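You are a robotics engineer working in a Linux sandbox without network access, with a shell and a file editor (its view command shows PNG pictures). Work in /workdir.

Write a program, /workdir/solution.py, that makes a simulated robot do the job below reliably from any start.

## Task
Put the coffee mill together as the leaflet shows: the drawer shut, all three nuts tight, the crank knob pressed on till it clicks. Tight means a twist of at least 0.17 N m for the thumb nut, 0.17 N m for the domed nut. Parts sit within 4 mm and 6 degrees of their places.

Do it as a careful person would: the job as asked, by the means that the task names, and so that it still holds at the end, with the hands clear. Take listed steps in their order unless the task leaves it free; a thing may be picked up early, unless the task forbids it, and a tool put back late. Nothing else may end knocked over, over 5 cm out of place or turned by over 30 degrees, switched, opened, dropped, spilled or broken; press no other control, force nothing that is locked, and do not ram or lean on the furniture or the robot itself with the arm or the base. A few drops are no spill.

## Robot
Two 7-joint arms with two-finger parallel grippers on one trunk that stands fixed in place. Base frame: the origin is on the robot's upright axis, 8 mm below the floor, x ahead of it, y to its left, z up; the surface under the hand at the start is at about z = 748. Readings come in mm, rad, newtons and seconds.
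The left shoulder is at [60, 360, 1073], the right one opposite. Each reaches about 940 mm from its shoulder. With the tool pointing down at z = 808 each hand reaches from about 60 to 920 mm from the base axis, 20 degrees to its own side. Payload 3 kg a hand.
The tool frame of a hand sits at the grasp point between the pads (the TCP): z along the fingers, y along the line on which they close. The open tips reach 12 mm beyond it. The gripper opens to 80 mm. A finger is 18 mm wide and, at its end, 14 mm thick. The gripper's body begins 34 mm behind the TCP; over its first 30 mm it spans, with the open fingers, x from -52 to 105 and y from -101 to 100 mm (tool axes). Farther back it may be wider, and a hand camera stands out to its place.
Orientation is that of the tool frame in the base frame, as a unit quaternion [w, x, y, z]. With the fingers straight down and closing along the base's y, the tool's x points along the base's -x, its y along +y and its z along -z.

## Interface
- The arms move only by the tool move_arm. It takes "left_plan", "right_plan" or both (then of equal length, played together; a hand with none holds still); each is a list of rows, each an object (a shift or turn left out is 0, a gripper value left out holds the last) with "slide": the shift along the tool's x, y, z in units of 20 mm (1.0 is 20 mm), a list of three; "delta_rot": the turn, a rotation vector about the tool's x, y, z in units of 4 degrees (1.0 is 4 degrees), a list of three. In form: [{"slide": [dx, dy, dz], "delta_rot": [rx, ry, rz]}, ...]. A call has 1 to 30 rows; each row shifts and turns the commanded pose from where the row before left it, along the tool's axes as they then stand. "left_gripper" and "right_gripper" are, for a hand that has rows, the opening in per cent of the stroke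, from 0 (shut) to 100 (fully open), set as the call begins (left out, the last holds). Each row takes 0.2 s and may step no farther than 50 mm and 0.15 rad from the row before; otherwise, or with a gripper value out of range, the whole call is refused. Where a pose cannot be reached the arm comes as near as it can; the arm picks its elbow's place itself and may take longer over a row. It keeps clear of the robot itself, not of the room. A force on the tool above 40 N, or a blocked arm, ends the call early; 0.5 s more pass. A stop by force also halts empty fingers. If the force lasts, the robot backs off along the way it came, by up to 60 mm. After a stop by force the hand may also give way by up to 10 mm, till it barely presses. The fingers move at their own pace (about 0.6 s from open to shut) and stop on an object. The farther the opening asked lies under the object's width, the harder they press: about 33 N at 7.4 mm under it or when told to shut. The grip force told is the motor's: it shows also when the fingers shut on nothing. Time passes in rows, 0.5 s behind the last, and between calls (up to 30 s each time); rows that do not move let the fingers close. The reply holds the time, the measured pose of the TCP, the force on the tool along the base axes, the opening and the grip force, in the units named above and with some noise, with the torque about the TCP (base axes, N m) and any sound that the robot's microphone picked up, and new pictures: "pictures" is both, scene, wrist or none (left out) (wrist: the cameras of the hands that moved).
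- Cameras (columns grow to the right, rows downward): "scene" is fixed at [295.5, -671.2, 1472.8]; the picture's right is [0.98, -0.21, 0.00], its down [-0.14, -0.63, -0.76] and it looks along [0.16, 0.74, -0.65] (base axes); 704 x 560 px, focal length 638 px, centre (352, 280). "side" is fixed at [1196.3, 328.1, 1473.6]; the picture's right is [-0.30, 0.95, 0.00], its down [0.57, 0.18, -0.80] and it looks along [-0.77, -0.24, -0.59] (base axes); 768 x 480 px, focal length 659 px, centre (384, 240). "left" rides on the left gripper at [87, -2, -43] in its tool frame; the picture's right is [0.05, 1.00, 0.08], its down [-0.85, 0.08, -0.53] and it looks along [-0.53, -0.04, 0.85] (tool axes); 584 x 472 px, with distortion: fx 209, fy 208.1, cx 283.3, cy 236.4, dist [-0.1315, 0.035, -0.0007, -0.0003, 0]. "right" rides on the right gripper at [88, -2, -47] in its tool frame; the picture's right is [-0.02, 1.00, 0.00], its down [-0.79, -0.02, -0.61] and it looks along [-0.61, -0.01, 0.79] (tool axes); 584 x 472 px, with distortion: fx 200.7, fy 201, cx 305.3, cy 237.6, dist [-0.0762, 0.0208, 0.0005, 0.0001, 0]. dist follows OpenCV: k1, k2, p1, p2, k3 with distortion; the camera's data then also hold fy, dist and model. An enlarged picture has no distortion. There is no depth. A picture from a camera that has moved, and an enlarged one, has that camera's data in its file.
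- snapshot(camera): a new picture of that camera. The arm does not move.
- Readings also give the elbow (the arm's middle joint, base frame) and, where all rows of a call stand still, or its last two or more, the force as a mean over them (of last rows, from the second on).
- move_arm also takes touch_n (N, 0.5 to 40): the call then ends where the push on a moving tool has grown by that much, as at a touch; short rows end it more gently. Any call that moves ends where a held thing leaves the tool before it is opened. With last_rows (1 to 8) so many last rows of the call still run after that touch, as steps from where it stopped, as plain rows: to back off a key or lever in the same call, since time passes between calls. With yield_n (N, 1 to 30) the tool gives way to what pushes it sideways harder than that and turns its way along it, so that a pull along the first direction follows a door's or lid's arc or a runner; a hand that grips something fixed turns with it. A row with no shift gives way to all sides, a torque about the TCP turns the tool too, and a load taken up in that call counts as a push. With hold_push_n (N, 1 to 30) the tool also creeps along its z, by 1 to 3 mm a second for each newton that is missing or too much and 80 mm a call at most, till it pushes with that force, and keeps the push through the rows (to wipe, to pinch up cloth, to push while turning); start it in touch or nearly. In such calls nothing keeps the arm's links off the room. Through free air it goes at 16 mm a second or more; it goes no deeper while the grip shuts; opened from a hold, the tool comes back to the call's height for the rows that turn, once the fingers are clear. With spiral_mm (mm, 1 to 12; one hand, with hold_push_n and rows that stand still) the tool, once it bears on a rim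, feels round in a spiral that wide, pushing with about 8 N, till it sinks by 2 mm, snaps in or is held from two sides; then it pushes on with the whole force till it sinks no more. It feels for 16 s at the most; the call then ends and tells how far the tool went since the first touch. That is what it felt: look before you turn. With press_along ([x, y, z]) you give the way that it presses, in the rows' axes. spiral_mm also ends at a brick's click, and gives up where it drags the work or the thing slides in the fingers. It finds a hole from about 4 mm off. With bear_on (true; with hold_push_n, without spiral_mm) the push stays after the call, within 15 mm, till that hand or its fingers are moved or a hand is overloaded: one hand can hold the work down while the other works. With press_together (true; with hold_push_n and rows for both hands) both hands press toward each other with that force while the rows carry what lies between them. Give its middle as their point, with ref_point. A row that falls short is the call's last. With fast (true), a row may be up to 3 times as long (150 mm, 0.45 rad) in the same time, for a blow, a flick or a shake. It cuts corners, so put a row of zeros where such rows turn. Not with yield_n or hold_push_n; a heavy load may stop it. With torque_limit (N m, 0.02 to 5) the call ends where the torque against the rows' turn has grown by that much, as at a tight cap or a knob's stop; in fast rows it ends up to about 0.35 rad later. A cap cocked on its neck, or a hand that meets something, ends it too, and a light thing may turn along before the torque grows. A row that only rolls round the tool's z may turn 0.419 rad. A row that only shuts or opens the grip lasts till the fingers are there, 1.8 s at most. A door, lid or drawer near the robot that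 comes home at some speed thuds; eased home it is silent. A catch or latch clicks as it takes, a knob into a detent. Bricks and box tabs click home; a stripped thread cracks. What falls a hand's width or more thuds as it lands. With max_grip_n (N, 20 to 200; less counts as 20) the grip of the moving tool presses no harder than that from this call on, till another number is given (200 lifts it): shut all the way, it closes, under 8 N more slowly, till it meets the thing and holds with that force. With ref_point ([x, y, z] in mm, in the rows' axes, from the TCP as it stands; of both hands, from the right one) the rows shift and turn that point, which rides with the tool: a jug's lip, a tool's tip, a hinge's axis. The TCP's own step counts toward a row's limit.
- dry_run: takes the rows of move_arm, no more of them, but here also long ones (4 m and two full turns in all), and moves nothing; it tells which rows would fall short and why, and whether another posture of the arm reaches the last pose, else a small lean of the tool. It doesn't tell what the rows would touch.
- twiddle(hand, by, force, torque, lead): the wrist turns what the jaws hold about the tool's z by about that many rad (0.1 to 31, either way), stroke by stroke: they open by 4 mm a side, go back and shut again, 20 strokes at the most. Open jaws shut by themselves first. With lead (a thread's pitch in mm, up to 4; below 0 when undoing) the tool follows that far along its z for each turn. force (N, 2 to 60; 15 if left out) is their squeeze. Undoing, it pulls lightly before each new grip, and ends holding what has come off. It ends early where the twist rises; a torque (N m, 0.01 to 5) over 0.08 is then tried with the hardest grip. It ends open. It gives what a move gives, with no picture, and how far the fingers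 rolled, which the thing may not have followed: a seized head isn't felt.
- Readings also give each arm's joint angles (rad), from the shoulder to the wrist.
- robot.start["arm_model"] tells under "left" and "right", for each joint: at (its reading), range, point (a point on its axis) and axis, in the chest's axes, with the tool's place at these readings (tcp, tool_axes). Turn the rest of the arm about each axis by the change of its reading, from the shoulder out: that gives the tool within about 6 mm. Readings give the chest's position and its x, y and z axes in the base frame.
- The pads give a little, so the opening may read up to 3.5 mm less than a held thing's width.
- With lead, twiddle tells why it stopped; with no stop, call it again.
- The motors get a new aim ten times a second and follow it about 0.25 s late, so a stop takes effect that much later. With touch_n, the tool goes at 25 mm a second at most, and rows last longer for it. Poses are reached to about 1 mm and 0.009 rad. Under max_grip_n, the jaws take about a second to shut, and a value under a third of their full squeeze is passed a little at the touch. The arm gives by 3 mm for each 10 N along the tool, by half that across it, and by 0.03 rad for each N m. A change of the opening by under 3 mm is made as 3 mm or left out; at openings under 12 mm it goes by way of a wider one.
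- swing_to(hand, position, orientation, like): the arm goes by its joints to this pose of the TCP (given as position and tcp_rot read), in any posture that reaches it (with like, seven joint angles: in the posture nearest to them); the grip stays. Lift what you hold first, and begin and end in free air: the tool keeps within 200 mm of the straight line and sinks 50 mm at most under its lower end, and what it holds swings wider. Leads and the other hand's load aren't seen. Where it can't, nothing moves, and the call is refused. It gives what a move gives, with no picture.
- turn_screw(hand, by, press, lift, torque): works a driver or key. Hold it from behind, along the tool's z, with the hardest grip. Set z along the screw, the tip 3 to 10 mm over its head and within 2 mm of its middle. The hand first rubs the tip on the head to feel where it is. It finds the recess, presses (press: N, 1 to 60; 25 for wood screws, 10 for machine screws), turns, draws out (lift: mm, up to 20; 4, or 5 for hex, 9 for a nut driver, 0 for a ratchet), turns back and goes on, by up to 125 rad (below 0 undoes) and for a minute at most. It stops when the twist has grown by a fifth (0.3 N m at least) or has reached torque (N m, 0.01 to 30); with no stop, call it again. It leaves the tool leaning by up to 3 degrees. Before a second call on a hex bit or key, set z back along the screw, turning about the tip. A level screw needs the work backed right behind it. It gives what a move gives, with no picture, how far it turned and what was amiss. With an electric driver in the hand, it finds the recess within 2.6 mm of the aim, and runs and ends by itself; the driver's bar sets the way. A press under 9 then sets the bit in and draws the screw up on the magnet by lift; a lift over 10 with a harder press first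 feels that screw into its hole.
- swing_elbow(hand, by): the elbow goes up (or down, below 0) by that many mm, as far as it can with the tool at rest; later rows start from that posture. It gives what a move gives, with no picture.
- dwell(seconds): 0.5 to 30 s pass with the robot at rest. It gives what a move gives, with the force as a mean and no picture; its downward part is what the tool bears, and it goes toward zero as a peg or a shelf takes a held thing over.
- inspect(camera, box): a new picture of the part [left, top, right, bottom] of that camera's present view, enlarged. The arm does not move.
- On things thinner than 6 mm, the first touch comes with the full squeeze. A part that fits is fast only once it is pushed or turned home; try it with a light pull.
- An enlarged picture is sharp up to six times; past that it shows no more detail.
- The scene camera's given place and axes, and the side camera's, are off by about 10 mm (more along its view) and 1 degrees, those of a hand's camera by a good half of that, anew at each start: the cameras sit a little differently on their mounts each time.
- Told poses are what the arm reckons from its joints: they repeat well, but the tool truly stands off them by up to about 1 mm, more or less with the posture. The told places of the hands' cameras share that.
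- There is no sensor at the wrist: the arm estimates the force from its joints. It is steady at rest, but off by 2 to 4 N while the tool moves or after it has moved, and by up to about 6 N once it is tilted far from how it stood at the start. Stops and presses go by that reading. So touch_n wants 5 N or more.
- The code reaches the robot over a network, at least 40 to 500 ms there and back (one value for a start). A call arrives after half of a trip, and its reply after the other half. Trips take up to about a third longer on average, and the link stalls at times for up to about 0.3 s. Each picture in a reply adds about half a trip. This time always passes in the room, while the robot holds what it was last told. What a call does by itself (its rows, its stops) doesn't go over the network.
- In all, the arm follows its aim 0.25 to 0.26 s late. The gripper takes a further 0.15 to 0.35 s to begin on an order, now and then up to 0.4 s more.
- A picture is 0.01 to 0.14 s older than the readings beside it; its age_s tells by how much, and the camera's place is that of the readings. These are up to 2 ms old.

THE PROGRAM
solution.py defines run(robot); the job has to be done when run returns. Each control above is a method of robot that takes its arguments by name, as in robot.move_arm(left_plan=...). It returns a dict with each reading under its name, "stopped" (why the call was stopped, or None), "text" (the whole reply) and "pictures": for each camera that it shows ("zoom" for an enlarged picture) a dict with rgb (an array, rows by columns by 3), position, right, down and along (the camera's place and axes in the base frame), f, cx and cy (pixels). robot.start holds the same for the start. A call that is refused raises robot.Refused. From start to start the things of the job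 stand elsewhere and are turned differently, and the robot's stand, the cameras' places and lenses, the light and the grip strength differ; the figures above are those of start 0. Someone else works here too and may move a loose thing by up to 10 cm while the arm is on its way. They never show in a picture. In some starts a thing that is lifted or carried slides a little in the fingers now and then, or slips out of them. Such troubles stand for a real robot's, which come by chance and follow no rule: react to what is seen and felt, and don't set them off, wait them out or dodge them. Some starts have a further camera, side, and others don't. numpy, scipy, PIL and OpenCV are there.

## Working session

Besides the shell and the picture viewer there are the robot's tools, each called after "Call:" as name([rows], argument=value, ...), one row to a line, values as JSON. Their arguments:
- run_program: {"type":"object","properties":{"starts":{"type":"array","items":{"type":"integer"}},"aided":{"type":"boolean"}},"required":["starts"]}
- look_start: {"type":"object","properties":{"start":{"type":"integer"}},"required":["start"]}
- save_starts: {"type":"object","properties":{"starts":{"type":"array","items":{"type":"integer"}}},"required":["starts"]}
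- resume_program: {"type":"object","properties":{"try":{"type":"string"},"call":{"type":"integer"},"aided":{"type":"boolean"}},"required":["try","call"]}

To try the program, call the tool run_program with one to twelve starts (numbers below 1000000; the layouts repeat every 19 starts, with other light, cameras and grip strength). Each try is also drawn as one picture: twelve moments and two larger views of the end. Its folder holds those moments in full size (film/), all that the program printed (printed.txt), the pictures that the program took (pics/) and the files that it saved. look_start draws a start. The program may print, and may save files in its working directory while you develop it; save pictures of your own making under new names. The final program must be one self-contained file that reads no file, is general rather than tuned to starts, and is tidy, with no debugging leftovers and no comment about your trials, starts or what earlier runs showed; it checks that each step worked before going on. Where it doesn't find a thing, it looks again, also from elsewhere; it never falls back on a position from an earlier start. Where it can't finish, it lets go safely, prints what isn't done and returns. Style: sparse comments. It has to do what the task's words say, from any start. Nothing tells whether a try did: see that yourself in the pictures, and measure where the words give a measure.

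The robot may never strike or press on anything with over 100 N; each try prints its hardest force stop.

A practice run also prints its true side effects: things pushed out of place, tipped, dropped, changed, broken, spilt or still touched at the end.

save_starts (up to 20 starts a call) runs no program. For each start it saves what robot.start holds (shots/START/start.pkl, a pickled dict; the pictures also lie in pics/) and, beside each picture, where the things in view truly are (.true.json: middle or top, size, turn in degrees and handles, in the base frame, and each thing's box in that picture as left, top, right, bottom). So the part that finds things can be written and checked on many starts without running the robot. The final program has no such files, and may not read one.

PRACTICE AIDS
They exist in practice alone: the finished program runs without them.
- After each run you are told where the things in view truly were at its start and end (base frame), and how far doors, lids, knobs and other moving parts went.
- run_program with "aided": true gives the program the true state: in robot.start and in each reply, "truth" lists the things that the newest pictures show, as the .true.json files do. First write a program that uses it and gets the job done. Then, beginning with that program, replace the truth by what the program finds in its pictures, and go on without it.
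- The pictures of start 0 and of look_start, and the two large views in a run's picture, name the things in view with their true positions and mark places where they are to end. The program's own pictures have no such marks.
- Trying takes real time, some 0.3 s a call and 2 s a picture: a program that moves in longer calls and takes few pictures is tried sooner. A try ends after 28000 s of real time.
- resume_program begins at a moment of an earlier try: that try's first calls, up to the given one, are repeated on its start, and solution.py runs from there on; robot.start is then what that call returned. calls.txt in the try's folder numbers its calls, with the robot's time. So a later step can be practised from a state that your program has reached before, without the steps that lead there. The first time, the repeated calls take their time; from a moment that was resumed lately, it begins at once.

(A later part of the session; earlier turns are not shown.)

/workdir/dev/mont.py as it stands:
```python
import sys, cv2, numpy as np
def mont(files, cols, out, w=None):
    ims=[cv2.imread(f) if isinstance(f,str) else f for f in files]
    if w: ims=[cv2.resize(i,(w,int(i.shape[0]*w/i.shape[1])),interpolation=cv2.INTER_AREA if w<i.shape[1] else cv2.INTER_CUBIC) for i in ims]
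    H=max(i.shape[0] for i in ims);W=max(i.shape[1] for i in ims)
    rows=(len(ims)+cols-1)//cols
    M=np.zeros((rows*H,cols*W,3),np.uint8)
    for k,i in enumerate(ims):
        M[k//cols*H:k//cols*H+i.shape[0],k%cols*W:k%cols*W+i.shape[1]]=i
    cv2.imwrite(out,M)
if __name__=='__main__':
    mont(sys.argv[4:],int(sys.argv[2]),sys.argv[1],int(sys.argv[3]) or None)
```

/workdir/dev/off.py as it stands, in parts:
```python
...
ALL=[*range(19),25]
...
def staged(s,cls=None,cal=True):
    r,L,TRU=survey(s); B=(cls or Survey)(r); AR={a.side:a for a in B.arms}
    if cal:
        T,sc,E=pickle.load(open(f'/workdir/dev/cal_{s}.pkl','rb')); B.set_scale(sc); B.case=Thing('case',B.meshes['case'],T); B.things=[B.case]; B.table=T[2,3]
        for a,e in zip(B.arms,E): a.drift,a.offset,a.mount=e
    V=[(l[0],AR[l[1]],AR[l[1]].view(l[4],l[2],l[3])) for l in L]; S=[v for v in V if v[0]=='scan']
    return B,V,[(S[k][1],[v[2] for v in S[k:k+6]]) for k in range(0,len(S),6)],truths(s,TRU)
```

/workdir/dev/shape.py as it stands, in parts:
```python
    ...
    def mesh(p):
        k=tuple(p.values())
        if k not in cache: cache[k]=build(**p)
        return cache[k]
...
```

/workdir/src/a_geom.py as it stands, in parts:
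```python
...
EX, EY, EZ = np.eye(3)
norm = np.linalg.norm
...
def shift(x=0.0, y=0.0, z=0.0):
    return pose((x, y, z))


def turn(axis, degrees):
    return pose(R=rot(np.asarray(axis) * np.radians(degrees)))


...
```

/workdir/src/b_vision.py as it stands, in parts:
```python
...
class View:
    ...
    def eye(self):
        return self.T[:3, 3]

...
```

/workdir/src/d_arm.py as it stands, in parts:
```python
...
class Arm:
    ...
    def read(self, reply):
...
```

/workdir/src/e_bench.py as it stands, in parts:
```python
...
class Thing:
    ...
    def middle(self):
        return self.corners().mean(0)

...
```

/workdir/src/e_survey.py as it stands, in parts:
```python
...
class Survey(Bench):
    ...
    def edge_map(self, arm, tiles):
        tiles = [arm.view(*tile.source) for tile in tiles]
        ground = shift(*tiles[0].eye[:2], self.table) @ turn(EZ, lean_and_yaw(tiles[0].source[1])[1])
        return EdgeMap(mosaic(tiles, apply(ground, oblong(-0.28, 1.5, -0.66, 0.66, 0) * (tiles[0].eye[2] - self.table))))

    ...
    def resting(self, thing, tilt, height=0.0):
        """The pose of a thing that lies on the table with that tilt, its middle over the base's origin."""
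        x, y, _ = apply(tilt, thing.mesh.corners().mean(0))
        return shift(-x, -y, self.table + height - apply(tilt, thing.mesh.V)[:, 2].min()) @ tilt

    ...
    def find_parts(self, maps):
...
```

```bash
cd /workdir && cat src/f_hands.py; cat dev/common.py dev/exp2.py dev/trace.py dev/steps.py dev/steps_a.py dev/off.py
```

```text
# ---------------------------------------------------------------- taking and placing

GOOD_FIT = 0.42
PITCH, TIGHT = 1.25, 0.26


def likeliest(misses):
    """Where to try next for a hole that is not at any of the misses; it is less sure along the camera's view."""
    grid = np.mgrid[-3:3.01:0.15, -2.1:2.11:0.15].transpose(1, 2, 0)
    chance = (1 + ((grid / [1.3, 0.9]) ** 2).sum(-1)) ** -2.5
    for miss in misses:
        chance *= 1 - 0.9 * np.exp(-(norm(grid - miss, axis=-1) / 0.42) ** 4)
    return grid.reshape(-1, 2)[cv2.GaussianBlur(chance, (0, 0), 2).argmax()]


def pair(picks, places):
    """The cheapest way to take a thing and put it down with one arm and grip."""
    ways = [(a, b) for a in picks for b in places if a.arm is b.arm and a.grip is b.grip]
    return min(ways, key=lambda way: way[0].cost + way[1].cost, default=None)


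class Handler(Bench):
    def take(self, thing, hold):
        arm, G = hold.arm, hold.grip.G
        thing.T = hold.T
        self.call_in(arm)
        over = max(thing.corners()[:, 2].max() - (thing.T @ G)[2, 3] + TIP + 6, 14)
        self.travel(arm, shift(z=60) @ drawn_back(thing.T @ G, over), hold.opening)
        views = [arm.look(thing.corners(14))]
        thing.T, quality = self.refit(thing, views, [3, 3, 0.2, 0, 0, 3], 4)
        arm.move(drawn_back(thing.T @ G, over), 12)
        views.append(arm.look(thing.corners(6)))
        thing.T, quality = self.refit(thing, views, [1, 1, 0.5, 0, 0, 1], 1.2)
        print('take', thing.kind, arm.side, ps(thing.T), round(quality, 2), arm.q)  #DEV
        if quality < GOOD_FIT:
            raise Trouble(f'the {thing.kind} is not where it was')
        arm.home_in(drawn_back(thing.T @ G, over), 0.5)
        if arm.touch(thing.T @ G, 10, 3) and arm.miss(thing.T @ G)[0] > 2:
            raise Trouble(f'the fingers met something by the {thing.kind}')
        arm.home_in(thing.T @ G)
        arm.grip(0)
        print('  width', arm.width, hold.grip.width, arm.squeeze)  #DEV
        if abs(arm.width - hold.grip.width) > 2.5:
            raise Trouble(f'the fingers missed the {thing.kind}')
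        arm.load, arm.hold = thing, inv(arm.T) @ thing.T
        arm.move(shift(z=25) @ arm.aim, 6)
        self.check_hold(arm)

    def check_hold(self, arm):
        """Finds how the load sits in the fingers."""
        thing = arm.load
        thing.T = arm.T @ arm.hold
        prior = (0.7, 0.5, 0.3, 0.3, 3, 2) if np.ptp(thing.mesh.V, axis=0).max() > 45 else (0.7, 0.5, 0.2, 0.2, 0.2, 2)
        thing.T, quality = self.refit(thing, [arm.look(thing.corners(6))], prior, 3, arm.T)
        print('  inhand', ps(inv(arm.T @ arm.hold) @ thing.T), round(quality, 2), arm.width, (inv(arm.T) @ thing.T)[:3, 3], np.degrees((inv(arm.T) @ thing.T)[:2, 2]))  #DEV
        arm.hold = inv(arm.T) @ thing.T

    def let_go(self, arm, opening):
        arm.load.T, arm.load = arm.T @ arm.hold, None
        arm.grip(opening)
        arm.aim = arm.T
        arm.move(drawn_back(arm.T, 35), 8)

    def set_down(self, hold):
        arm = hold.arm
        T = hold.T @ inv(arm.hold)
        self.travel(arm, shift(z=25) @ T)
        arm.move(shift(z=4) @ T, 6)
        arm.touch(shift(z=-3) @ T)
        print('  set down', ps(inv(hold.T) @ arm.T @ arm.hold))  #DEV
        self.let_go(arm, hold.opening)

    def sight_mill(self, arm, views):
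        """Corrects the pose of the mill as a whole by what the views show of it."""
        mill = self.mill()
        T = self.case.T
        mesh = sum((t.mesh.moved(inv(T) @ t.T) for t in mill[1:]), self.case.mesh)
        found, quality = fit(mesh, T, views, [1.5, 1.5, 0.5, 0, 0, 0.6], 2.0)
        print('  mill', ps(inv(T) @ found), round(quality, 2))  #DEV
        for thing in mill:
            thing.T = found @ inv(T) @ thing.T

    def look_past_load(self, arm, points):
        view = arm.look(points)
        view.blockers.append((arm.load.mesh, arm.T @ arm.hold))
        return view

    def spots(self, thing):
        """Free places on the table, the handiest first."""
        cloud = self.cloud(thing)
        grid = np.mgrid[330:720:15, -360:620:15].reshape(2, -1).T.astype(float)
        hull = cv2.convexHull(self.ground.astype(np.float32))
        size = np.ptp(thing.mesh.V, axis=0).max() * 0.62
        inside = np.array([cv2.pointPolygonTest(hull, tuple(p), True) for p in grid])
        free = cKDTree(cloud[:, :2]).query(grid)[0] - size
        tall = cKDTree(cloud[cloud[:, 2] > self.table + 55, :2]).query(grid)[0]
        spans = np.array([norm(grid - arm.shoulder[:2], axis=1) for arm in self.arms])
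        cost = (40 / np.clip(free, 1, 40) + 300 / np.clip(tall, 1, 150) + norm(grid - thing.middle[:2], axis=1) / 400
                + np.clip(spans.max(0) - 700, 0, 60) / 40 + np.maximum(400 - spans.min(0), 0) / 40)
        found = []
        for k in np.argsort(cost):
            if free[k] > 8 and inside[k] > size and all(norm(grid[k] - p) > 70 for p in found):
                found.append(grid[k])
        return found[:10]

    def standing(self, thing, spot):
        """The poses of a thing that stands upright with its middle at the spot."""
        middle = thing.mesh.corners().mean(0) * [1, 1, 0]
        return [shift(*spot, self.table) @ turn(EZ, yaw) @ pose(-middle) for yaw in range(0, 360, 15)]

    def detour(self, thing, picks, places):
        """A way to put the thing where it can be taken with a grip that suits its place."""
        for spot in self.spots(thing):
            poses = self.standing(thing, spot)
            ways = []
            for T in poses[:len(poses) // len(thing.turns()):2]:
                like = [T @ S for S in thing.turns()]
                first = pair(picks, [h for a in picks[:8] for h in self.holds(thing, like, [a.grip], [a.arm])])
                then = first and pair([h for b in places for h in self.holds(thing, like, [b.grip], [b.arm])], places)
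                ways += [first + then] if then else []
            if ways:
                return min(ways, key=lambda way: sum(h.cost for h in way))[:2]
        raise Trouble(f'found no way to take the {thing.kind}')

    def fetch(self, thing, goal):
        """Takes the thing with a grip from which it can be put at the goal."""
        for _ in range(3):
            grips = self.grips[thing.kind]
            places = self.holds(thing, [goal @ S for S in thing.turns()], [g for g in grips if g.exact])
            picks = self.holds(thing, [thing.T @ S for S in thing.turns()], grips)
            way = pair(picks, places)
            if way:
                self.take(thing, way[0])
                return way[1]
            pick, place = self.detour(thing, picks, places)
            self.take(thing, pick)
            self.set_down(place)
            thing.T = place.T
        raise Trouble(f'found no way to take the {thing.kind}')

    def insert(self, arm, path, depth, slack=1.5):
        """Lowers the load along path(way still to go), feeling round where it meets an edge; tells what is left."""
        way = unit((path(1.0) - path(0.0))[:3, 3])
        across = np.array([unit(np.cross(way, arm.T[:3, 1])), arm.T[:3, 1]])
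        offset = np.zeros(2)

        def tool(d):
            return pose(offset @ across) @ path(d) @ inv(arm.hold)

        def left():
            return (arm.T @ arm.hold - path(0.0))[:3, 3] @ way

        def aside():
            return across @ (arm.T @ arm.hold - path(left()))[:3, 3]

        arm.go(between(arm.aim, tool(depth + 7), 8) + between(tool(depth + 8), tool(depth + 2), 2))
        arm.home_in(tool(depth + 2), point=arm.hold[:3, 3], tries=2)
        for _ in range(5):
            arm.follow([tool(d) for d in np.arange(left() - 1, -4, -1.5)], touch_n=7)
            edge = left()
            print('  down to', round(edge, 2), aside(), arm.force)  #DEV
            if edge < slack:
                break
            misses = [aside()]
            while left() > edge - 1.4:
                if len(misses) > 30:
                    return left()
                offset = likeliest(misses)
                lifted = pose(way * ((tool(edge + 1.5) - arm.aim)[:3, 3] @ way)) @ arm.aim
                arm.go([lifted, *(tool(edge + d) for d in (1.5, 1.5, 0, -1.5, -3))], rest=0)
                misses.append(aside())
                print('    peck', round(edge - left(), 2), offset, aside(), arm.force)  #DEV
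        return left()

    def screw(self, arm, seat, opening, sweep):
        """Turns the held nut down, stroke by stroke between two yaws; tells whether it came tight."""
        def tool(yaw):
            return tool_pose(seat[:3, 3] + [0, 0, max(height, 0) + arm.hold[2, 3]], yaw)

        def roll(a, b):
            return [tool(yaw) for yaw in np.linspace(a, b, int(abs(b - a) / 23.5) + 2)]

        def yaw():
            return np.mean(sweep) + wrap(lean_and_yaw(arm.aim)[1] - np.mean(sweep))

        height = (arm.T @ arm.hold - seat)[2, 3] - 1
        stops = 0
        while stops < 2 and height > -4:
            start = yaw()
            arm.follow([arm.aim, *roll(start, sweep[1])], grip=0, max_grip_n=20, torque_limit=TIGHT)
            stops = stops + 1 if 'torque' in (arm.stopped or '') else 0
            height -= PITCH * (start - yaw()) / 360
            print('   stroke', round(start - yaw()), round(height, 1), arm.width, arm.force, arm.torque)  #DEV
            arm.go([arm.aim, *roll(yaw(), sweep[0] if stops == 0 else max(yaw(), sweep[1] + 70))], rest=0, grip=opening)
        return stops == 2
if RES: B,tag=load(Handler,robot,'/workdir/runs/'+RES+'.pkl'); i0=tag+1
else: B=Handler(robot); world0(B); i0=0
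B.ground=np.array([[290,-300],[290,520],[750,520],[750,-300.]])
NAME={'ring':'burr ring','spindle':'burr spindle','crank':'crank arm'}
def get(k,seated=True): return [t for t in B.things if t.kind==k and t.seated==seated][0]
def snap(A,P,name='hover'):
    v=A.look(P); S=([(A.load.mesh,A.T@A.hold)] if A.load else [])+[m.solid for m in B.mill()]
    cv2.imwrite(f'{name}_{robot.n}.jpg',draw(v,S,S)[::-1,::-1])
def mate(F,stop=0,go=True,probe=None):
    t=get(F.kind,False); seat=F.seat; depth=F.depth
    g0=B.on_case(shift(z=8*(F.kind=='bridge'))@seat); h=B.fetch(t,g0); A=h.arm; S=inv(g0)@h.T
    host={'bridge':'spindle','sleeve':'spindle','setting ring':'spindle','crank':'spindle','domed nut':'spindle','knob':'crank'}.get(F.kind)
    H=host and get(host)
    def path(d):
        d+=stop
        T=B.on_case(shift(z=d)@seat)@S
        if host=='spindle' and (F.kind!='bridge' or d>20.3):
            T[:2,3]=apply(H.T,[0,0,T[2,3]-H.T[2,3]])[:2]
            if F.kind in('setting ring','crank'): T=T@turn(EZ,wrap(yaw_of(H.T)-yaw_of(T),90))
        if host=='crank': T[:2,3]=apply(H.T,[85.9,0,24])[:2]
        return T
    up=lambda d: path(d-stop)@inv(A.hold)
    B.travel(A,shift(z=50)@up(depth+10)@shift(y=30*(F.kind in('bridge','crank'))))
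    pts=lambda: (lambda P:P[P[:,2]>B.table+90][::20])(np.vstack([m.cloud() for m in B.mill()]))
    near=lambda: apply(path(-stop),block(-18,18,-18,18,-5,depth+5).V)
    V=[B.look_past_load(A,pts())]; B.sight_mill(A,V); W=[B.look_past_load(A,near())]
    A.move(up(depth+10)@shift(y=22*(F.kind in('bridge','crank'))),10); W.append(B.look_past_load(A,near())); B.sight_mill(A,V+W)
    if H:
        T2,q=B.refit(H,W,[0,0,.2,.5,.5,3] if host=='spindle' else [.5,.5,.2,0,0,3],2); print('  host',ps(inv(B.case.T)@T2),apply(inv(B.case.T)@T2,[0,0,140]),round(q,2)); H.T=T2
    B.check_hold(A)
    if probe:
        A.move(up(depth+6),6); A.move(up(depth+2),2); A.home_in(up(depth+2)); print(A.touch(up(probe+2),7,2))
        for k in range(30):
            o=shift(*(0.24*k**.5*rot(EZ*2.4*k)[:2,0])); P=lambda d: up(d)@o
            A.go([pose([0,0,P(probe+1.8)[2,3]-A.aim[2,3]])@A.aim,P(probe+1.8),P(probe+1.8),P(probe+.5),P(probe-1),P(probe-2.6)],rest=0)
            print('   map',k,ps(inv(path(probe-stop))@A.T@A.hold),A.force)
        A.move(shift(z=4.5)@A.aim); depth=probe
    if go: print('mate',F.kind,B.insert(A,path,depth-stop)+stop,A.force)
    else: A.move(up(depth+2),3); A.home_in(up(depth+2))
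    snap(A,near())
    return t,h,A,path(-stop)
def done(t,h,A,goal):
    B.let_go(A,h.opening); t.T=goal
    V=[A.look(t.corners(20))]; A.move(shift(z=60)@A.aim); V.append(A.look(t.corners(20)))
    T2,q=B.refit(t,V,[1,1,3,2,2,5],3); print(' seated',ps(inv(goal)@T2),round(q,2)); truth(NAME.get(t.kind,t.kind)); t.seated=True

class Counted:
    def __init__(s,r,n=0): s.r=r; s.n=n; s.start=r.start; s.Refused=r.Refused
    def __getattr__(s,k):
        f=getattr(s.r,k)
        def g(**a):
            s.n+=1; return f(**a)
        return g
def save(B,tag=''):
    pickle.dump(dict(things=[(t.kind,None if t.kind in B.meshes else (t.mesh.V,t.mesh.F),t.T,t.seated) for t in B.things],table=B.table,scale=B.scale,
      mounts=[a.mount for a in B.arms],loads=[(B.things.index(a.load) if a.load else None,a.hold) for a in B.arms],model=B.robot.start['arm_model'],n=B.robot.n,tag=tag,extra=getattr(B,'extra',None)),open(f'state_{B.robot.n}.pkl','wb'))
    print('== saved',B.robot.n,tag)
def load(cls,robot,path):
    S=pickle.load(open(path,'rb')); robot.start['arm_model']=S['model']; robot.n=S['n']
    B=cls(robot); B.table=S['table']; B.set_scale(S['scale']); B.extra=S['extra']
    for k,m,T,se in S['things']:
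        t=Thing(k,B.meshes[k] if m is None else Mesh(*m),T); t.seated=se; B.things.append(t)
    B.case=[t for t in B.things if t.kind=='case'][0]
    for a,m,(i,h) in zip(B.arms,S['mounts'],S['loads']): a.mount=m; a.hold=h; a.load=None if i is None else B.things[i]
    return B,S['tag']
def world0(B):
    Z=B.table=748.05; TT=lambda x,y,a=0,z=Z: shift(x,y,z)@turn(EZ,a)
    M=pickle.load(open('/workdir/dev/case0.pkl','rb'))[2]
    for a in B.arms: a.mount=M[a.side]
    for k,T in [('case',TT(517.7,129.2,-87.3)),('drawer',TT(379.2,459.7,56.3)),('ring',TT(494,494)),('spindle',TT(473.4,356.8,75)),('hopper',TT(331,233.7)),('bridge',TT(585.9,-109,-116.3,761.1)),
      ('lid',TT(340.3,-130.2,-104)),('lid',TT(730,-178,-74)@shift(y=-31)),('sleeve',TT(335.9,-11.1)),('setting ring',TT(646.1,134.1,-.4)),('crank',TT(306.1,82.3,-97.8)),('thumb nut',TT(616.3,-192.5)),('thumb nut',TT(667,73)),('domed nut',TT(665.2,-218.1)),
      ('knob',TT(461.7,-286.5,43,757.9)@turn(EY,78.6))]: B.things.append(Thing(k,B.meshes[k],T))
    B.case=B.things[0]
    B.things+=[Thing('rest',block(-66,66,-46,46,0,11),TT(563,-98,-116)),Thing('holder',block(-30,30,-30,30,0,24),TT(489,286,-61)),
      Thing('leaflet',loft([oblong(-197,197,-90,90,0),oblong(-197,197,80,90,248)]),TT(815,209,-70))]
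def truth(k):
    for t in TR['last'] or []:
        if k in t['name']: print('   T',t['name'],t['centre'],t['yaw'],t['tilt'],t['foot_top_z'])
def run(robot):
    exec(open('/workdir/dev/steps.py').read(),{**globals(),'robot':Counted(robot)})


import pickle, os, time
TR = dict(n=0, truth={}, pics=[], draw=True)
np.set_printoptions(precision=2, suppress=True, linewidth=200)
def draw(view, solids, others=(), gam=0.6, cols=((255, 0, 0), (0, 200, 0), (255, 0, 255), (0, 0, 255)), im=None):
    if im is None: im = np.ascontiguousarray((255 * (view.rgb[..., ::-1] / 255.) ** gam).astype(np.uint8))
    for i, (m, T) in enumerate(solids):
        P, _ = outline(m, T, view, list(others) + view.blockers, spacing=4, most=2000)
        for u in view.project(apply(T, P)): cv2.circle(im, tuple((u * 16).round().astype(int)), 9, cols[i % len(cols)], -1, cv2.LINE_AA, 4)
    return im
def trace_fit(mesh, T0, T, views, others, q):
    if not TR['draw']: return
    os.makedirs('fit', exist_ok=True)
    for v in views[-2:]:
        im = np.ascontiguousarray(draw(v, [(mesh, T)], others)[::-1, ::-1]); TR['n'] += 1
        cv2.putText(im, f"{TR['n']} q{q:.2f} {T[:3,3]-T0[:3,3]} {np.degrees(rotvec(T[:3,:3]@T0[:3,:3].T))}", (4, 16), 0, .5, (0, 0, 255), 1, cv2.LINE_AA)
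        cv2.imwrite(f"fit/{TR['n']:03d}.jpg", im)
def trace_reply(arm, r):
    extra = [l for l in r['text'].split('\n') if l and not l.startswith(('left_', 'right_', 'chest', 't:', 'truth', 'stops so far', 'left joints allow', 'right joints allow')) and 'changed by as much as was asked' not in l]
    if extra: print('   >', r['t'], arm.side, ' | '.join(extra)[:400])
def trace_picture(arm, r):
    for t in r.get('truth') or []: TR['truth'].setdefault(t['name'], []).append(t)
    TR['last'] = r.get('truth')
def ps(T): return f"{T[:3,3]} yaw {yaw_of(T):.1f} tilt {angle(T[:3,2],EZ):.1f}"
RES='025_start0/state_651'
exec(open('/workdir/dev/common.py').read())
side,opening,goal=B.extra; A=[a for a in B.arms if a.side==side][0]; goal=shift(z=1.3)@goal
def peek():
    snap(A,apply(goal,block(-60,60,-60,60,-20,20).V),'peek'); truth('crank arm'); truth('domed'); truth('case')
c=A.easy_yaw(goal[:3,3]); sweep=(c+135,c-135)
height=(A.T@A.hold-goal)[2,3]-1
def tool(yaw): return tool_pose(goal[:3,3]+[0,0,max(height,0)+A.hold[2,3]],yaw)
def roll(a,b): return [tool(y) for y in np.linspace(a,b,int(abs(b-a)/23.5)+2)]
def yaw(): return c+wrap(lean_and_yaw(A.aim)[1]-c)
print(yaw(),sweep,height,A.q)
for k in range(10):
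    start=yaw()
    A.follow([A.aim,*roll(start,sweep[1])],grip=0,max_grip_n=33,torque_limit=.3)
    height-=PITCH*(start-yaw())/360
    print('   stroke',round(start-yaw()),round(height,1),A.width,A.force,A.torque); peek()
    A.go([A.aim,*roll(yaw(),sweep[0])],rest=0,grip=opening)
    B.extra=(side,opening,goal,height); save(B,12)
    if k==2 and [t for t in TR['last'] if 'domed' in t['name']][0]['centre'][2]>=947: break
RES='/workdir/runs/009_start0/state_126.pkl'
if RES: B,tag=load(Handler,robot,RES); i0=tag+1
else: B=Handler(robot); world0(B); i0=0
B.ground=np.array([[290,-300],[290,520],[750,520],[750,-300.]])
NAME={'ring':'burr ring','spindle':'burr spindle','crank':'crank arm'}
def mate(F,force=8):
    t=[t for t in B.things if t.kind==F.kind and not t.seated][0]
    dr=F.kind=='drawer'; way=-EY if dr else EZ
    seat=F.seat@shift(y=-42*dr); depth=F.depth-42*dr
    h=B.fetch(t,B.on_case(seat)); A=h.arm; S=inv(B.on_case(seat))@h.T
    goal=lambda: B.on_case(seat)@S
    up=lambda d,z=0: shift(z=z)@B.on_case(pose(way*d)@seat)@S@inv(A.hold)
    B.travel(A,up(depth+10,50))
    top=lambda: np.vstack([m.cloud() for m in B.mill()])
    pts=lambda: (lambda P:P[P[:,2]>B.table+(0 if dr else 90)][::20])(top())
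    V=[B.look_past_load(A,pts())]; B.sight_mill(A,V)
    A.move(up(depth+6),10); V.append(B.look_past_load(A,pts())); B.sight_mill(A,V)
    B.check_hold(A)
    A.move(up(depth+2),3); A.home_in(up(depth+2),.25,A.hold[:3,3]); print(' hover',ps(inv(goal())@A.T@A.hold),A.force)
    v=A.look(apply(A.T@A.hold,t.mesh.corners(10))); cv2.imwrite(f'hover_{robot.n}.jpg',draw(v,[(t.mesh,A.T@A.hold)]+[m.solid for m in B.mill()],[(t.mesh,A.T@A.hold)]+[m.solid for m in B.mill()])[::-1,::-1])
    hit=A.touch(up(max(depth-6,-2)),force) or A.touch(up(-2),force,2)
    print('mate',F.kind,hit,ps(inv(goal())@A.T@A.hold),A.force,A.torque)
    return t,h,A,goal()
def done(t,h,A,goal):
    B.let_go(A,h.opening); t.T=goal
    V=[A.look(t.corners(20))]; A.move(shift(z=60)@A.aim); V.append(A.look(t.corners(20)))
    T2,q=B.refit(t,V,[1,1,3,2,2,5],3); print(' seated',ps(inv(goal)@T2),round(q,2)); truth(NAME.get(t.kind,t.kind)); t.seated=True
for i,F in list(enumerate(LEAFLET))[i0:5]:
    t,h,A,goal=mate(F)
    if norm((A.T@A.hold-goal)[:3,3])>5: print('NOT IN'); break
    if F.kind=='drawer':
        B.let_go(A,h.opening); t.T=goal
        P=lambda d: B.on_case(F.seat@shift(0,-27.6-d,23.8))@turn(EZ,-90)@turn(EY,39)@DOWN@shift(-7,0,-11)
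        B.travel(A,P(52),0); 
        print(A.touch(P(-4),10,2),ps(inv(P(0))@A.T),(A.T-P(0))[:3,3],A.force)
        A.move(P(10),4); A.move(shift(z=30)@P(30),10)
        t.T=B.on_case(F.seat); V=[A.look(t.corners(20))]; truth('drawer'); truth('case'); B.sight_mill(A,V)
        T2,q=B.refit(t,V,[3,3,1,1,1,1],3); print(' seated',ps(inv(B.on_case(F.seat))@T2),round(q,2)); t.seated=True
    else: done(t,h,A,goal)
    save(B,i)
import glob,pickle,sys
for f in sorted(glob.glob('/workdir/src/*.py'))+['/workdir/dev/trace.py','/workdir/dev/exp2.py']: exec(compile(open(f).read(),f,'exec'))
TR['draw']=False
sys.path.insert(0,'/workdir/dev')
from mont import mont
class Fake:
    def __init__(s,n): s.start=pickle.load(open(f'/workdir/shots/{n}/start.pkl','rb'))
import json
def pic(f):
    d=json.load(open(f.rsplit('.',1)[0]+'.json')); d['rgb']=cv2.imread(f.rsplit('.',1)[0]+'.png')[...,::-1].copy(); return d
M0=pickle.load(open('/workdir/dev/case0.pkl','rb'))[2]
def shapefit(build,par,T,views,reaches,free=None,pprior=(1,1,.01,.01,.01,1),sprior=1.5,vprior=.1,others=()):
    names=[n for n in par if free is None or n in free]; ns=len(names); nv=len(views)
    x=np.zeros(6+ns+3*nv); prior=np.r_[pprior,[sprior]*ns,[vprior]*3*nv]; T0=[v.T for v in views]
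    def state(x):
        p=dict(par)
        for n,d in zip(names,x[6:]): p[n]=par[n]+d
        for i,v in enumerate(views): v.T=pose(x[6+ns+3*i:9+ns+3*i])@T0[i]
        return p,nudge(T,x[:6])
    for reach in reaches:
        p,Tn=state(x); ms=[Match(build(**p),Tn,v,[*others,*v.blockers],reach) for v in views]
        def place(x):
            p,Tn=state(x); V=build(**p).V
            return [a.across(a.view.project(apply(Tn,V[a.source[0][:,0]]*(1-a.source[1])+V[a.source[0][:,1]]*a.source[1]))) for a in ms]
        x=settle(ms,place,x,prior,[reach/2,reach/3.5])
    q=[round(float(a.pull(b,1.2)[1].mean()),2) for a,b in zip(ms,place(x))]
    p,Tn=state(x); print({k:round(float(v),2) for k,v in p.items()},ps(Tn),q)
    return p,Tn
def show(views,solids,cols=3,w=520,others=()): mont([np.ascontiguousarray(draw(v,solids,others)[::-1,::-1]) for v in views],cols,'/workdir/v/a.png',w)
def survey(s):
    d=sorted(glob.glob(f'/workdir/runs/*_start{s}/survey.pkl'))[-1]; LOG,TRU,start=pickle.load(open(d,'rb'))
    fs=sorted(glob.glob(d.replace('survey.pkl','pics/*zoom.png'))); assert len(fs)==len(LOG)
    class R: pass
    r=R(); r.start=start
    T={(t['name'],tuple(t['centre'])):t for l in TRU.values() for t in l}
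    return r,[(*l,pic(f)) for l,f in zip(LOG,fs)],list(T.values())
ALL=[*range(19),25]

KIND={'mill case':'case','grounds drawer':'drawer','burr ring':'ring','burr spindle':'spindle','bean hopper':'hopper','bridge bar':'bridge','half lid':'lid','spacer sleeve':'sleeve','crank arm':'crank','crank knob':'knob','parts rest':'rest','spindle holder':'holder'}
def truths(s,TRU):
    import layouts
    out=[]
    for t in TRU+sum((layouts.things(k) for k in (s,s%19,s%19+19)),[]):
        k='leaflet' if 'leaf' in t['name'] else KIND.get(t['name'],t['name'])
        if not any(o['kind']==k and norm(np.subtract(o['centre'],t['centre'])[:2])<12 for o in out): out.append({**t,'kind':k})
    return out
def staged(s,cls=None,cal=True):
    r,L,TRU=survey(s); B=(cls or Survey)(r); AR={a.side:a for a in B.arms}
    if cal:
        T,sc,E=pickle.load(open(f'/workdir/dev/cal_{s}.pkl','rb')); B.set_scale(sc); B.case=Thing('case',B.meshes['case'],T); B.things=[B.case]; B.table=T[2,3]
        for a,e in zip(B.arms,E): a.drift,a.offset,a.mount=e
    V=[(l[0],AR[l[1]],AR[l[1]].view(l[4],l[2],l[3])) for l in L]; S=[v for v in V if v[0]=='scan']
    return B,V,[(S[k][1],[v[2] for v in S[k:k+6]]) for k in range(0,len(S),6)],truths(s,TRU)
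```

```bash
cd /workdir && cat dev/layouts.py dev/lay.py dev/t.py dev/t2.py dev/t_cal.py dev/par.sh; ls runs shots; cat shots/0/pics/*scene.true.json | head -60
```

```text
import json,glob,pickle,numpy as np,os
def things(s):
    T={}
    for f in glob.glob(f'/workdir/shots/{s}/pics/*.true.json'):
        for t in json.load(open(f))['things']: T[(t['name'],tuple(t['centre']))]=t
    return list(T.values())
if __name__=='__main__':
  for L in range(19):
    for s in (L,L+19):
        T=things(s)
        if not T: print(s,'none'); continue
        c=[t for t in T if t['name']=='mill case']
        r=lambda t,sg: np.hypot(t['centre'][0]-60,t['centre'][1]-360*sg)
        J=[t for t in T if t['name'] not in('parts rest','spindle holder') and 'leaflet' not in t['name']]
        near=min(J,key=lambda t:min(r(t,1),r(t,-1))); far=max(J,key=lambda t:min(r(t,1),r(t,-1)))
        print(s,len(T),c and (c[0]['centre'],c[0]['yaw']),'near',near['name'],int(r(near,1)),int(r(near,-1)),'far',far['name'],int(min(r(far,1),r(far,-1))),[(t['name'],t['tilt']) for t in T if t['tilt']>2 and t['name']!='crank knob'])
from tri import *
import json,glob
ims=[]
for s in range(19):
    T={}
    for f in glob.glob(f'/workdir/shots/{s}/pics/*.true.json'):
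        for t in json.load(open(f))['things']: T[(t['name'],tuple(t['centre']))]=t
    st=pickle.load(open(f'/workdir/shots/{s}/start.pkl','rb')); v=View(st['pictures']['scene'])
    k=0.36; X,Y=np.meshgrid(1000-np.arange(300)/k,750-np.arange(440)/k,indexing='ij')
    im=sample(v.rgb,v.project(np.stack([X,Y,0*X+745],-1)))[...,::-1].copy()
    for t in T.values():
        M=shift(*t['centre'])@turn(EZ,t['yaw']); a,b,_=np.array(t['size'])/2
        px=lambda P:np.c_[(750-P[:,1])*k,(1000-P[:,0])*k].astype(np.int32)
        cv2.polylines(im,[px(apply(M,oblong(-a,a,-b,b,0)))],True,(255,0,0) if t['name']!='burr spindle' else (255,255,255))
        if t['name']=='mill case': cv2.polylines(im,[px(apply(M,oblong(-48,48,-195,-b,0)))],True,(0,0,255))
    cv2.putText(im,str(s),(5,20),0,.7,(0,255,255),2); ims.append(im)
mont(ims,4,'v/b.png')
exec(open('/workdir/dev/off.py').read()); SC={}
for s in (eval(sys.argv[2]) if len(sys.argv)>2 else ALL)[int(sys.argv[1])::2]:
    B,V,scans,TRU=staged(s); t0=time.time()
    maps=[B.edge_map(*x) for x in scans]
    for m in maps: m.cover(B.case.solid)
    print(s,[(t['centre'][:2],t['size'][0],t['yaw']) for t in TRU if t['kind']=='leaflet'],end=' '); B.find_leaflet(maps); t1=time.time(); out=''
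    for k in ['drawer','hopper','bridge','rest','crank','lid','lid','ring','holder','spindle','setting ring','knob','thumb nut','thumb nut','domed nut','sleeve']:
        m=B.meshes[k]; lies=[B.resting(m,np.eye(4))]+[B.resting(m,np.eye(4),13.4)]*(k=='bridge')+[B.resting(m,x) for x in TIPPED[k][:1]] if k in('knob','holder') else [B.resting(m,np.eye(4),13.4*(k=='bridge'))]
        C=[c[::-1] for c in B.candidates(k,maps,WORKSPACE,lies)]
        def ok(T): return any(t['kind']==k and norm(apply(T,m.corners().mean(0))[:2]-t['centre'][:2])<7+10*(k=='rest') for t in TRU)
        far=[c for c in C if norm(apply(c[1]-C[0][1],m.corners().mean(0)))>15 and not ok(c[1])]
        out+=f"{k[:3]}{'' if ok(C[0][1]) else '?' if sum(t['kind']==k for t in TRU)<1+(k in('lid','thumb nut')) else '!!'} {C[0][0]*100:.0f}"+(f"/{far[0][0]*100:.0f} " if far else ' ')
        B.add(k,m,C[0][1],maps)
    print('  ',out,round(t1-t0),round(time.time()-t1))
exec(open('/workdir/dev/off.py').read())
ims=[]
for s,k in [(8,'crank'),(7,'crank'),(9,'crank'),(5,'domed nut'),(5,'sleeve'),(11,'domed nut'),(13,'domed nut'),(13,'sleeve'),(13,'thumb nut')]:
    B,V,scans,TRU=staged(s); vs=[B.edge_map(*x).view for x in scans]
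    for t in [t for t in TRU if t['kind']==k]:
        m=B.meshes[k]; T=shift(*t['centre'][:2])@turn(EZ,t['yaw'])@B.resting(m,np.eye(4)); c=np.array(t['centre'])
        us=[v for v in vs if v.inside(v.project(c))]; T2,q=B.judge(k,T,us,[3,3,.3,0,0,6],4); print(s,k,c,len(us),round(q,2),round(fit(m,T,us,[3,3,.3,0,0,6],4,[B.case.solid])[1],2),(T2-T)[:3,3])
        for v in us[:3]:
            u=v.project(c).astype(int); h=90 if k=='crank' else 45; im=np.pad(draw(v,[(m,T2)],[B.case.solid]),((h,h),(h,h),(0,0))); im=cv2.resize(im[u[1]:u[1]+2*h,u[0]:u[0]+2*h],(180,180)); cv2.putText(im,f'{s} {k}',(2,12),0,.45,(0,0,255)); ims.append(im)
mont(ims,9,'/workdir/v/a.png')
exec(open('/workdir/dev/off.py').read())
for s in ALL[int(sys.argv[1])::2]:
    B,V,scans,TRU=staged(s,cal=False); t0=time.time()
    c=[t for t in TRU if t['kind']=='case'][0]
    B.case=Thing('case',B.meshes['case'],B.spot_case([B.edge_map(*x) for x in scans[:3]])); B.things=[B.case]; t1=time.time()
    S=[B.sight_case(a,v) for k,a,v in V if k=='case']; B.calibrate(S); t2=time.time()
    S+=[B.sight_pads(a,a.view(*v.source)) for k,a,v in V if k[:3]=='pad']; B.calibrate(S); t3=time.time()
    if abs(wrap(yaw_of(B.case.T)-c['yaw']))>90: B.case.T=B.case.T@turn(EZ,180)
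    print('==',s,B.case.T[:3,3]-[*c['centre'][:2],c['foot_top_z'][0]],round(wrap(yaw_of(B.case.T)-c['yaw']),1),round(B.scale,4),np.diff([t0,t1,t2,t3,time.time()]),len(TRU))
    pickle.dump((B.case.T,B.scale,[(a.drift,a.offset,a.mount) for a in B.arms]),open(f'/workdir/dev/cal_{s}.pkl','wb'))
#!/bin/bash
export OMP_NUM_THREADS=1 OPENBLAS_NUM_THREADS=1
python3 $1 0 ${@:2} > /workdir/v/o0.txt 2>&1 & python3 $1 1 ${@:2} > /workdir/v/o1.txt 2>&1; wait; cat /workdir/v/o0.txt /workdir/v/o1.txt
runs:
002_start0
003_start0
004_start0
005_start0
006_start0
007_start0
009_start0
010_start0
011_start0
012_start0
013_start0
014_start0
015_start0
016_start0
017_start0
018_start0
019_start0
020_start0
021_start0
021_start1
021_start2
021_start3
022_start10
022_start11
022_start12
022_start13
022_start14
022_start15
022_start4
022_start5
022_start6
022_start7
022_start8
022_start9
023_start16
023_start17
023_start18
023_start25
024_start0
025_start0
026_start0

shots:
0
1
10
11
12
13
14
15
16
17
18
19
2
20
21
22
23
24
25
26
27
28
29
3
30
31
32
33
34
35
36
37
4
47
5
51
6
7
8
9
{"time_s": 0.0, "things": [{"name": "mill case", "centre": [518.0, 129.0, 829.0], "size": [149.0, 134.0, 162.0], "yaw": -87.0, "tilt": 0, "foot_top_z": [748.0, 910.0], "box": [346, 188, 447, 322]}, {"name": "grounds drawer", "centre": [349.0, 480.0, 771.0], "size": [92.0, 130.0, 47.0], "yaw": 56.0, "tilt": 0, "foot_top_z": [748.0, 795.0], "box": [235, 158, 303, 205]}, {"name": "burr ring", "centre": [494.0, 494.0, 764.0], "size": [53.0, 53.0, 32.0], "yaw": -21.0, "tilt": 0, "foot_top_z": [748.0, 780.0], "box": [328, 159, 353, 184]}, {"name": "burr spindle", "centre": [474.0, 357.0, 818.0], "size": [31.0, 31.0, 140.0], "yaw": 75.0, "tilt": 0, "foot_top_z": [748.0, 888.0], "box": [335, 152, 351, 217]}, {"name": "bean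 hopper", "centre": [331.0, 234.0, 771.0], "size": [101.0, 101.0, 47.0], "yaw": -78.0, "tilt": 0, "foot_top_z": [748.0, 795.0], "box": [248, 226, 305, 275]}, {"name": "bridge bar", "centre": [586.0, -109.0, 765.0], "size": [141.0, 21.0, 8.0], "yaw": -116.0, "tilt": 0, "foot_top_z": [761.0, 768.0], "box": [467, 341, 493, 420]}, {"name": "half lid", "centre": [371.0, -138.0, 760.0], "size": [99.0, 40.0, 24.0], "yaw": -104.0, "tilt": 0, "foot_top_z": [748.0, 772.0], "box": [320, 395, 352, 455]}, {"name": "half lid", "centre": [730.0, -178.0, 760.0], "size": [99.0, 40.0, 24.0], "yaw": -74.0, "tilt": 0, "foot_top_z": [748.0, 772.0], "box": [559, 383, 616, 435]}, {"name": "spacer sleeve", "centre": [336.0, -11.0, 754.0], "size": [17.0, 17.0, 13.0], "yaw": 142.0, "tilt": 0, "foot_top_z": [748.0, 761.0], "box": [294, 354, 306, 368]}, {"name": "setting ring", "centre": [647.0, 134.0, 752.0], "size": [37.0, 37.0, 8.0], "yaw": -1.0, "tilt": 0, "foot_top_z": [748.0, 756.0], "box": [453, 265, 476, 282]}, {"name": "crank arm", "centre": [301.0, 41.0, 760.0], "size": [104.0, 21.0, 25.0], "yaw": -98.0, "tilt": 0, "foot_top_z": [748.0, 773.0], "box": [266, 314, 280, 367]}, {"name": "thumb nut", "centre": [667.0, 73.0, 754.0], "size": [23.0, 22.0, 13.0], "yaw": 68.0, "tilt": 0, "foot_top_z": [748.0, 761.0], "box": [480, 286, 495, 299]}, {"name": "thumb nut", "centre": [616.0, -193.0, 754.0], "size": [23.0, 22.0, 13.0], "yaw": 39.0, "tilt": 0, "foot_top_z": [748.0, 761.0], "box": [513, 416, 532, 435]}, {"name": "domed nut", "centre": [665.0, -218.0, 757.0], "size": [21.0, 20.0, 19.0], "yaw": 74.0, "tilt": 0, "foot_top_z": [748.0, 766.0], "box": [555, 426, 573, 444]}, {"name": "crank knob", "centre": [476.0, -273.0, 762.0], "size": [31.0, 31.0, 40.0], "yaw": -137.0, "tilt": 79, "foot_top_z":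 [743.0, 781.0], "box": [426, 477, 458, 514]}, {"name": "parts rest", "centre": [563.0, -98.0, 754.0], "size": [131.0, 92.0, 13.0], "yaw": -116.0, "tilt": 0, "foot_top_z": [748.0, 761.0], "box": [422, 344, 498, 424]}]}
```

View /workdir/start0/pics/000_scene.png

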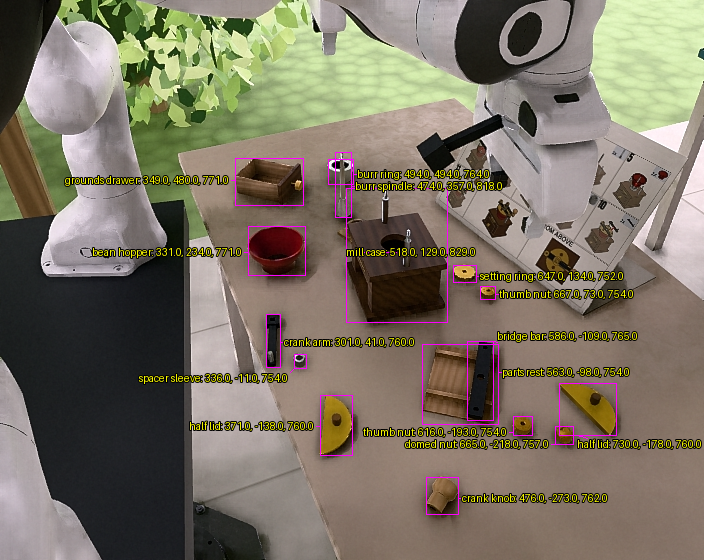

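```bash
cd /workdir && mv src/f_hands.py dev/f_hands_old.py && cat > dev/t_find.py <<'EOF'
exec(open('/workdir/dev/off.py').read())
class S2(Survey):
    def look_at(s,thing): return None
    def recognise(s,thing,views):
        ok=any(t['kind']==thing.kind and norm(thing.middle[:2]-t['centre'][:2])<8 for t in s.tru); print('   close look',thing.kind,ok); return ok
    def find_anywhere(s,thing):
        print('   MISSING',thing.kind)
        for t in s.tru:
            if t['kind']==thing.kind and not any(o.kind==thing.kind and norm(o.middle[:2]-t['centre'][:2])<8 for o in s.things):
                thing.T=shift(*t['centre'][:2])@turn(EZ,t['yaw'])@s.resting(thing,np.eye(4))
for s in (eval(sys.argv[2]) if len(sys.argv)>2 else ALL)[int(sys.argv[1])::2]:
    B,V,scans,TRU=staged(s,S2); t0=time.time(); B.tru=TRU; print('=====',s)
    B.find_parts([B.edge_map(*x) for x in scans])
    bad=[t.kind for t in B.things if t.kind!='leaflet' and not any(u['kind']==t.kind and norm(t.middle[:2]-u['centre'][:2])<8+10*(t.kind=='rest') for u in TRU)]
    print('== bad',s,bad,round(time.time()-t0))
    pickle.dump([(t.kind,None if t.kind in B.meshes else (t.mesh.V,t.mesh.F),t.T) for t in B.things],open(f'/workdir/dev/world_{s}.pkl','wb'))
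EOF
dev/par.sh dev/t_find.py | grep -E "^==|close|MISSING|Error|File|line" | grep -v "=====" | cut -c1-150
```

```text
   close look lid True
== bad 0 [] 33
   close look lid True
   close look lid True
   close look thumb nut True
== bad 2 [] 33
   close look lid True
   close look thumb nut True
== bad 4 ['rest'] 35
   close look bridge True
   close look crank True
   close look spindle True
   close look setting ring True
   close look thumb nut True
   close look domed nut True
== bad 6 [] 32
   close look crank False
   close look crank False
   close look crank True
   close look thumb nut True
   close look domed nut True
== bad 8 ['rest'] 35
   close look thumb nut True
== bad 10 ['rest', 'holder'] 36
   close look lid True
   close look lid True
   close look thumb nut True
   close look thumb nut True
== bad 12 ['rest'] 36
   close look lid True
   close look setting ring True
   close look thumb nut True
   close look thumb nut True
== bad 14 ['rest'] 37
   close look lid True
   close look thumb nut True
== bad 16 ['rest'] 37
   close look bridge True
   close look lid True
   close look lid True
   close look thumb nut True
   close look domed nut True
== bad 18 [] 36
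   close look lid True
   close look thumb nut True
   close look domed nut True
== bad 1 [] 33
   close look bridge False
   close look bridge False
   close look bridge False
   close look lid True
   close look thumb nut True
   close look thumb nut True
   MISSING bridge
== bad 3 ['rest'] 35
   close look lid True
   close look thumb nut True
   close look domed nut False
   close look domed nut False
   close look domed nut False
   MISSING domed nut
== bad 5 ['rest'] 37
   close look crank True
   close look thumb nut True
   close look thumb nut True
== bad 7 ['rest'] 37
   close look crank True
   close look lid True
   close look thumb nut True
   close look domed nut True
== bad 9 ['holder'] 32
   close look lid True
   close look thumb nut True
   close look domed nut True
== bad 11 [] 35
   close look lid True
   close look thumb nut False
   close look thumb nut True
   close look domed nut False
   close look domed nut False
   close look domed nut False
   MISSING domed nut
== bad 13 ['holder', 'thumb nut'] 32
   close look thumb nut True
   close look domed nut True
== bad 15 ['rest'] 40
   close look lid True
   close look lid True
   close look thumb nut True
== bad 17 ['rest'] 37
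   close look lid True
   close look thumb nut True
== bad 25 [] 31
```

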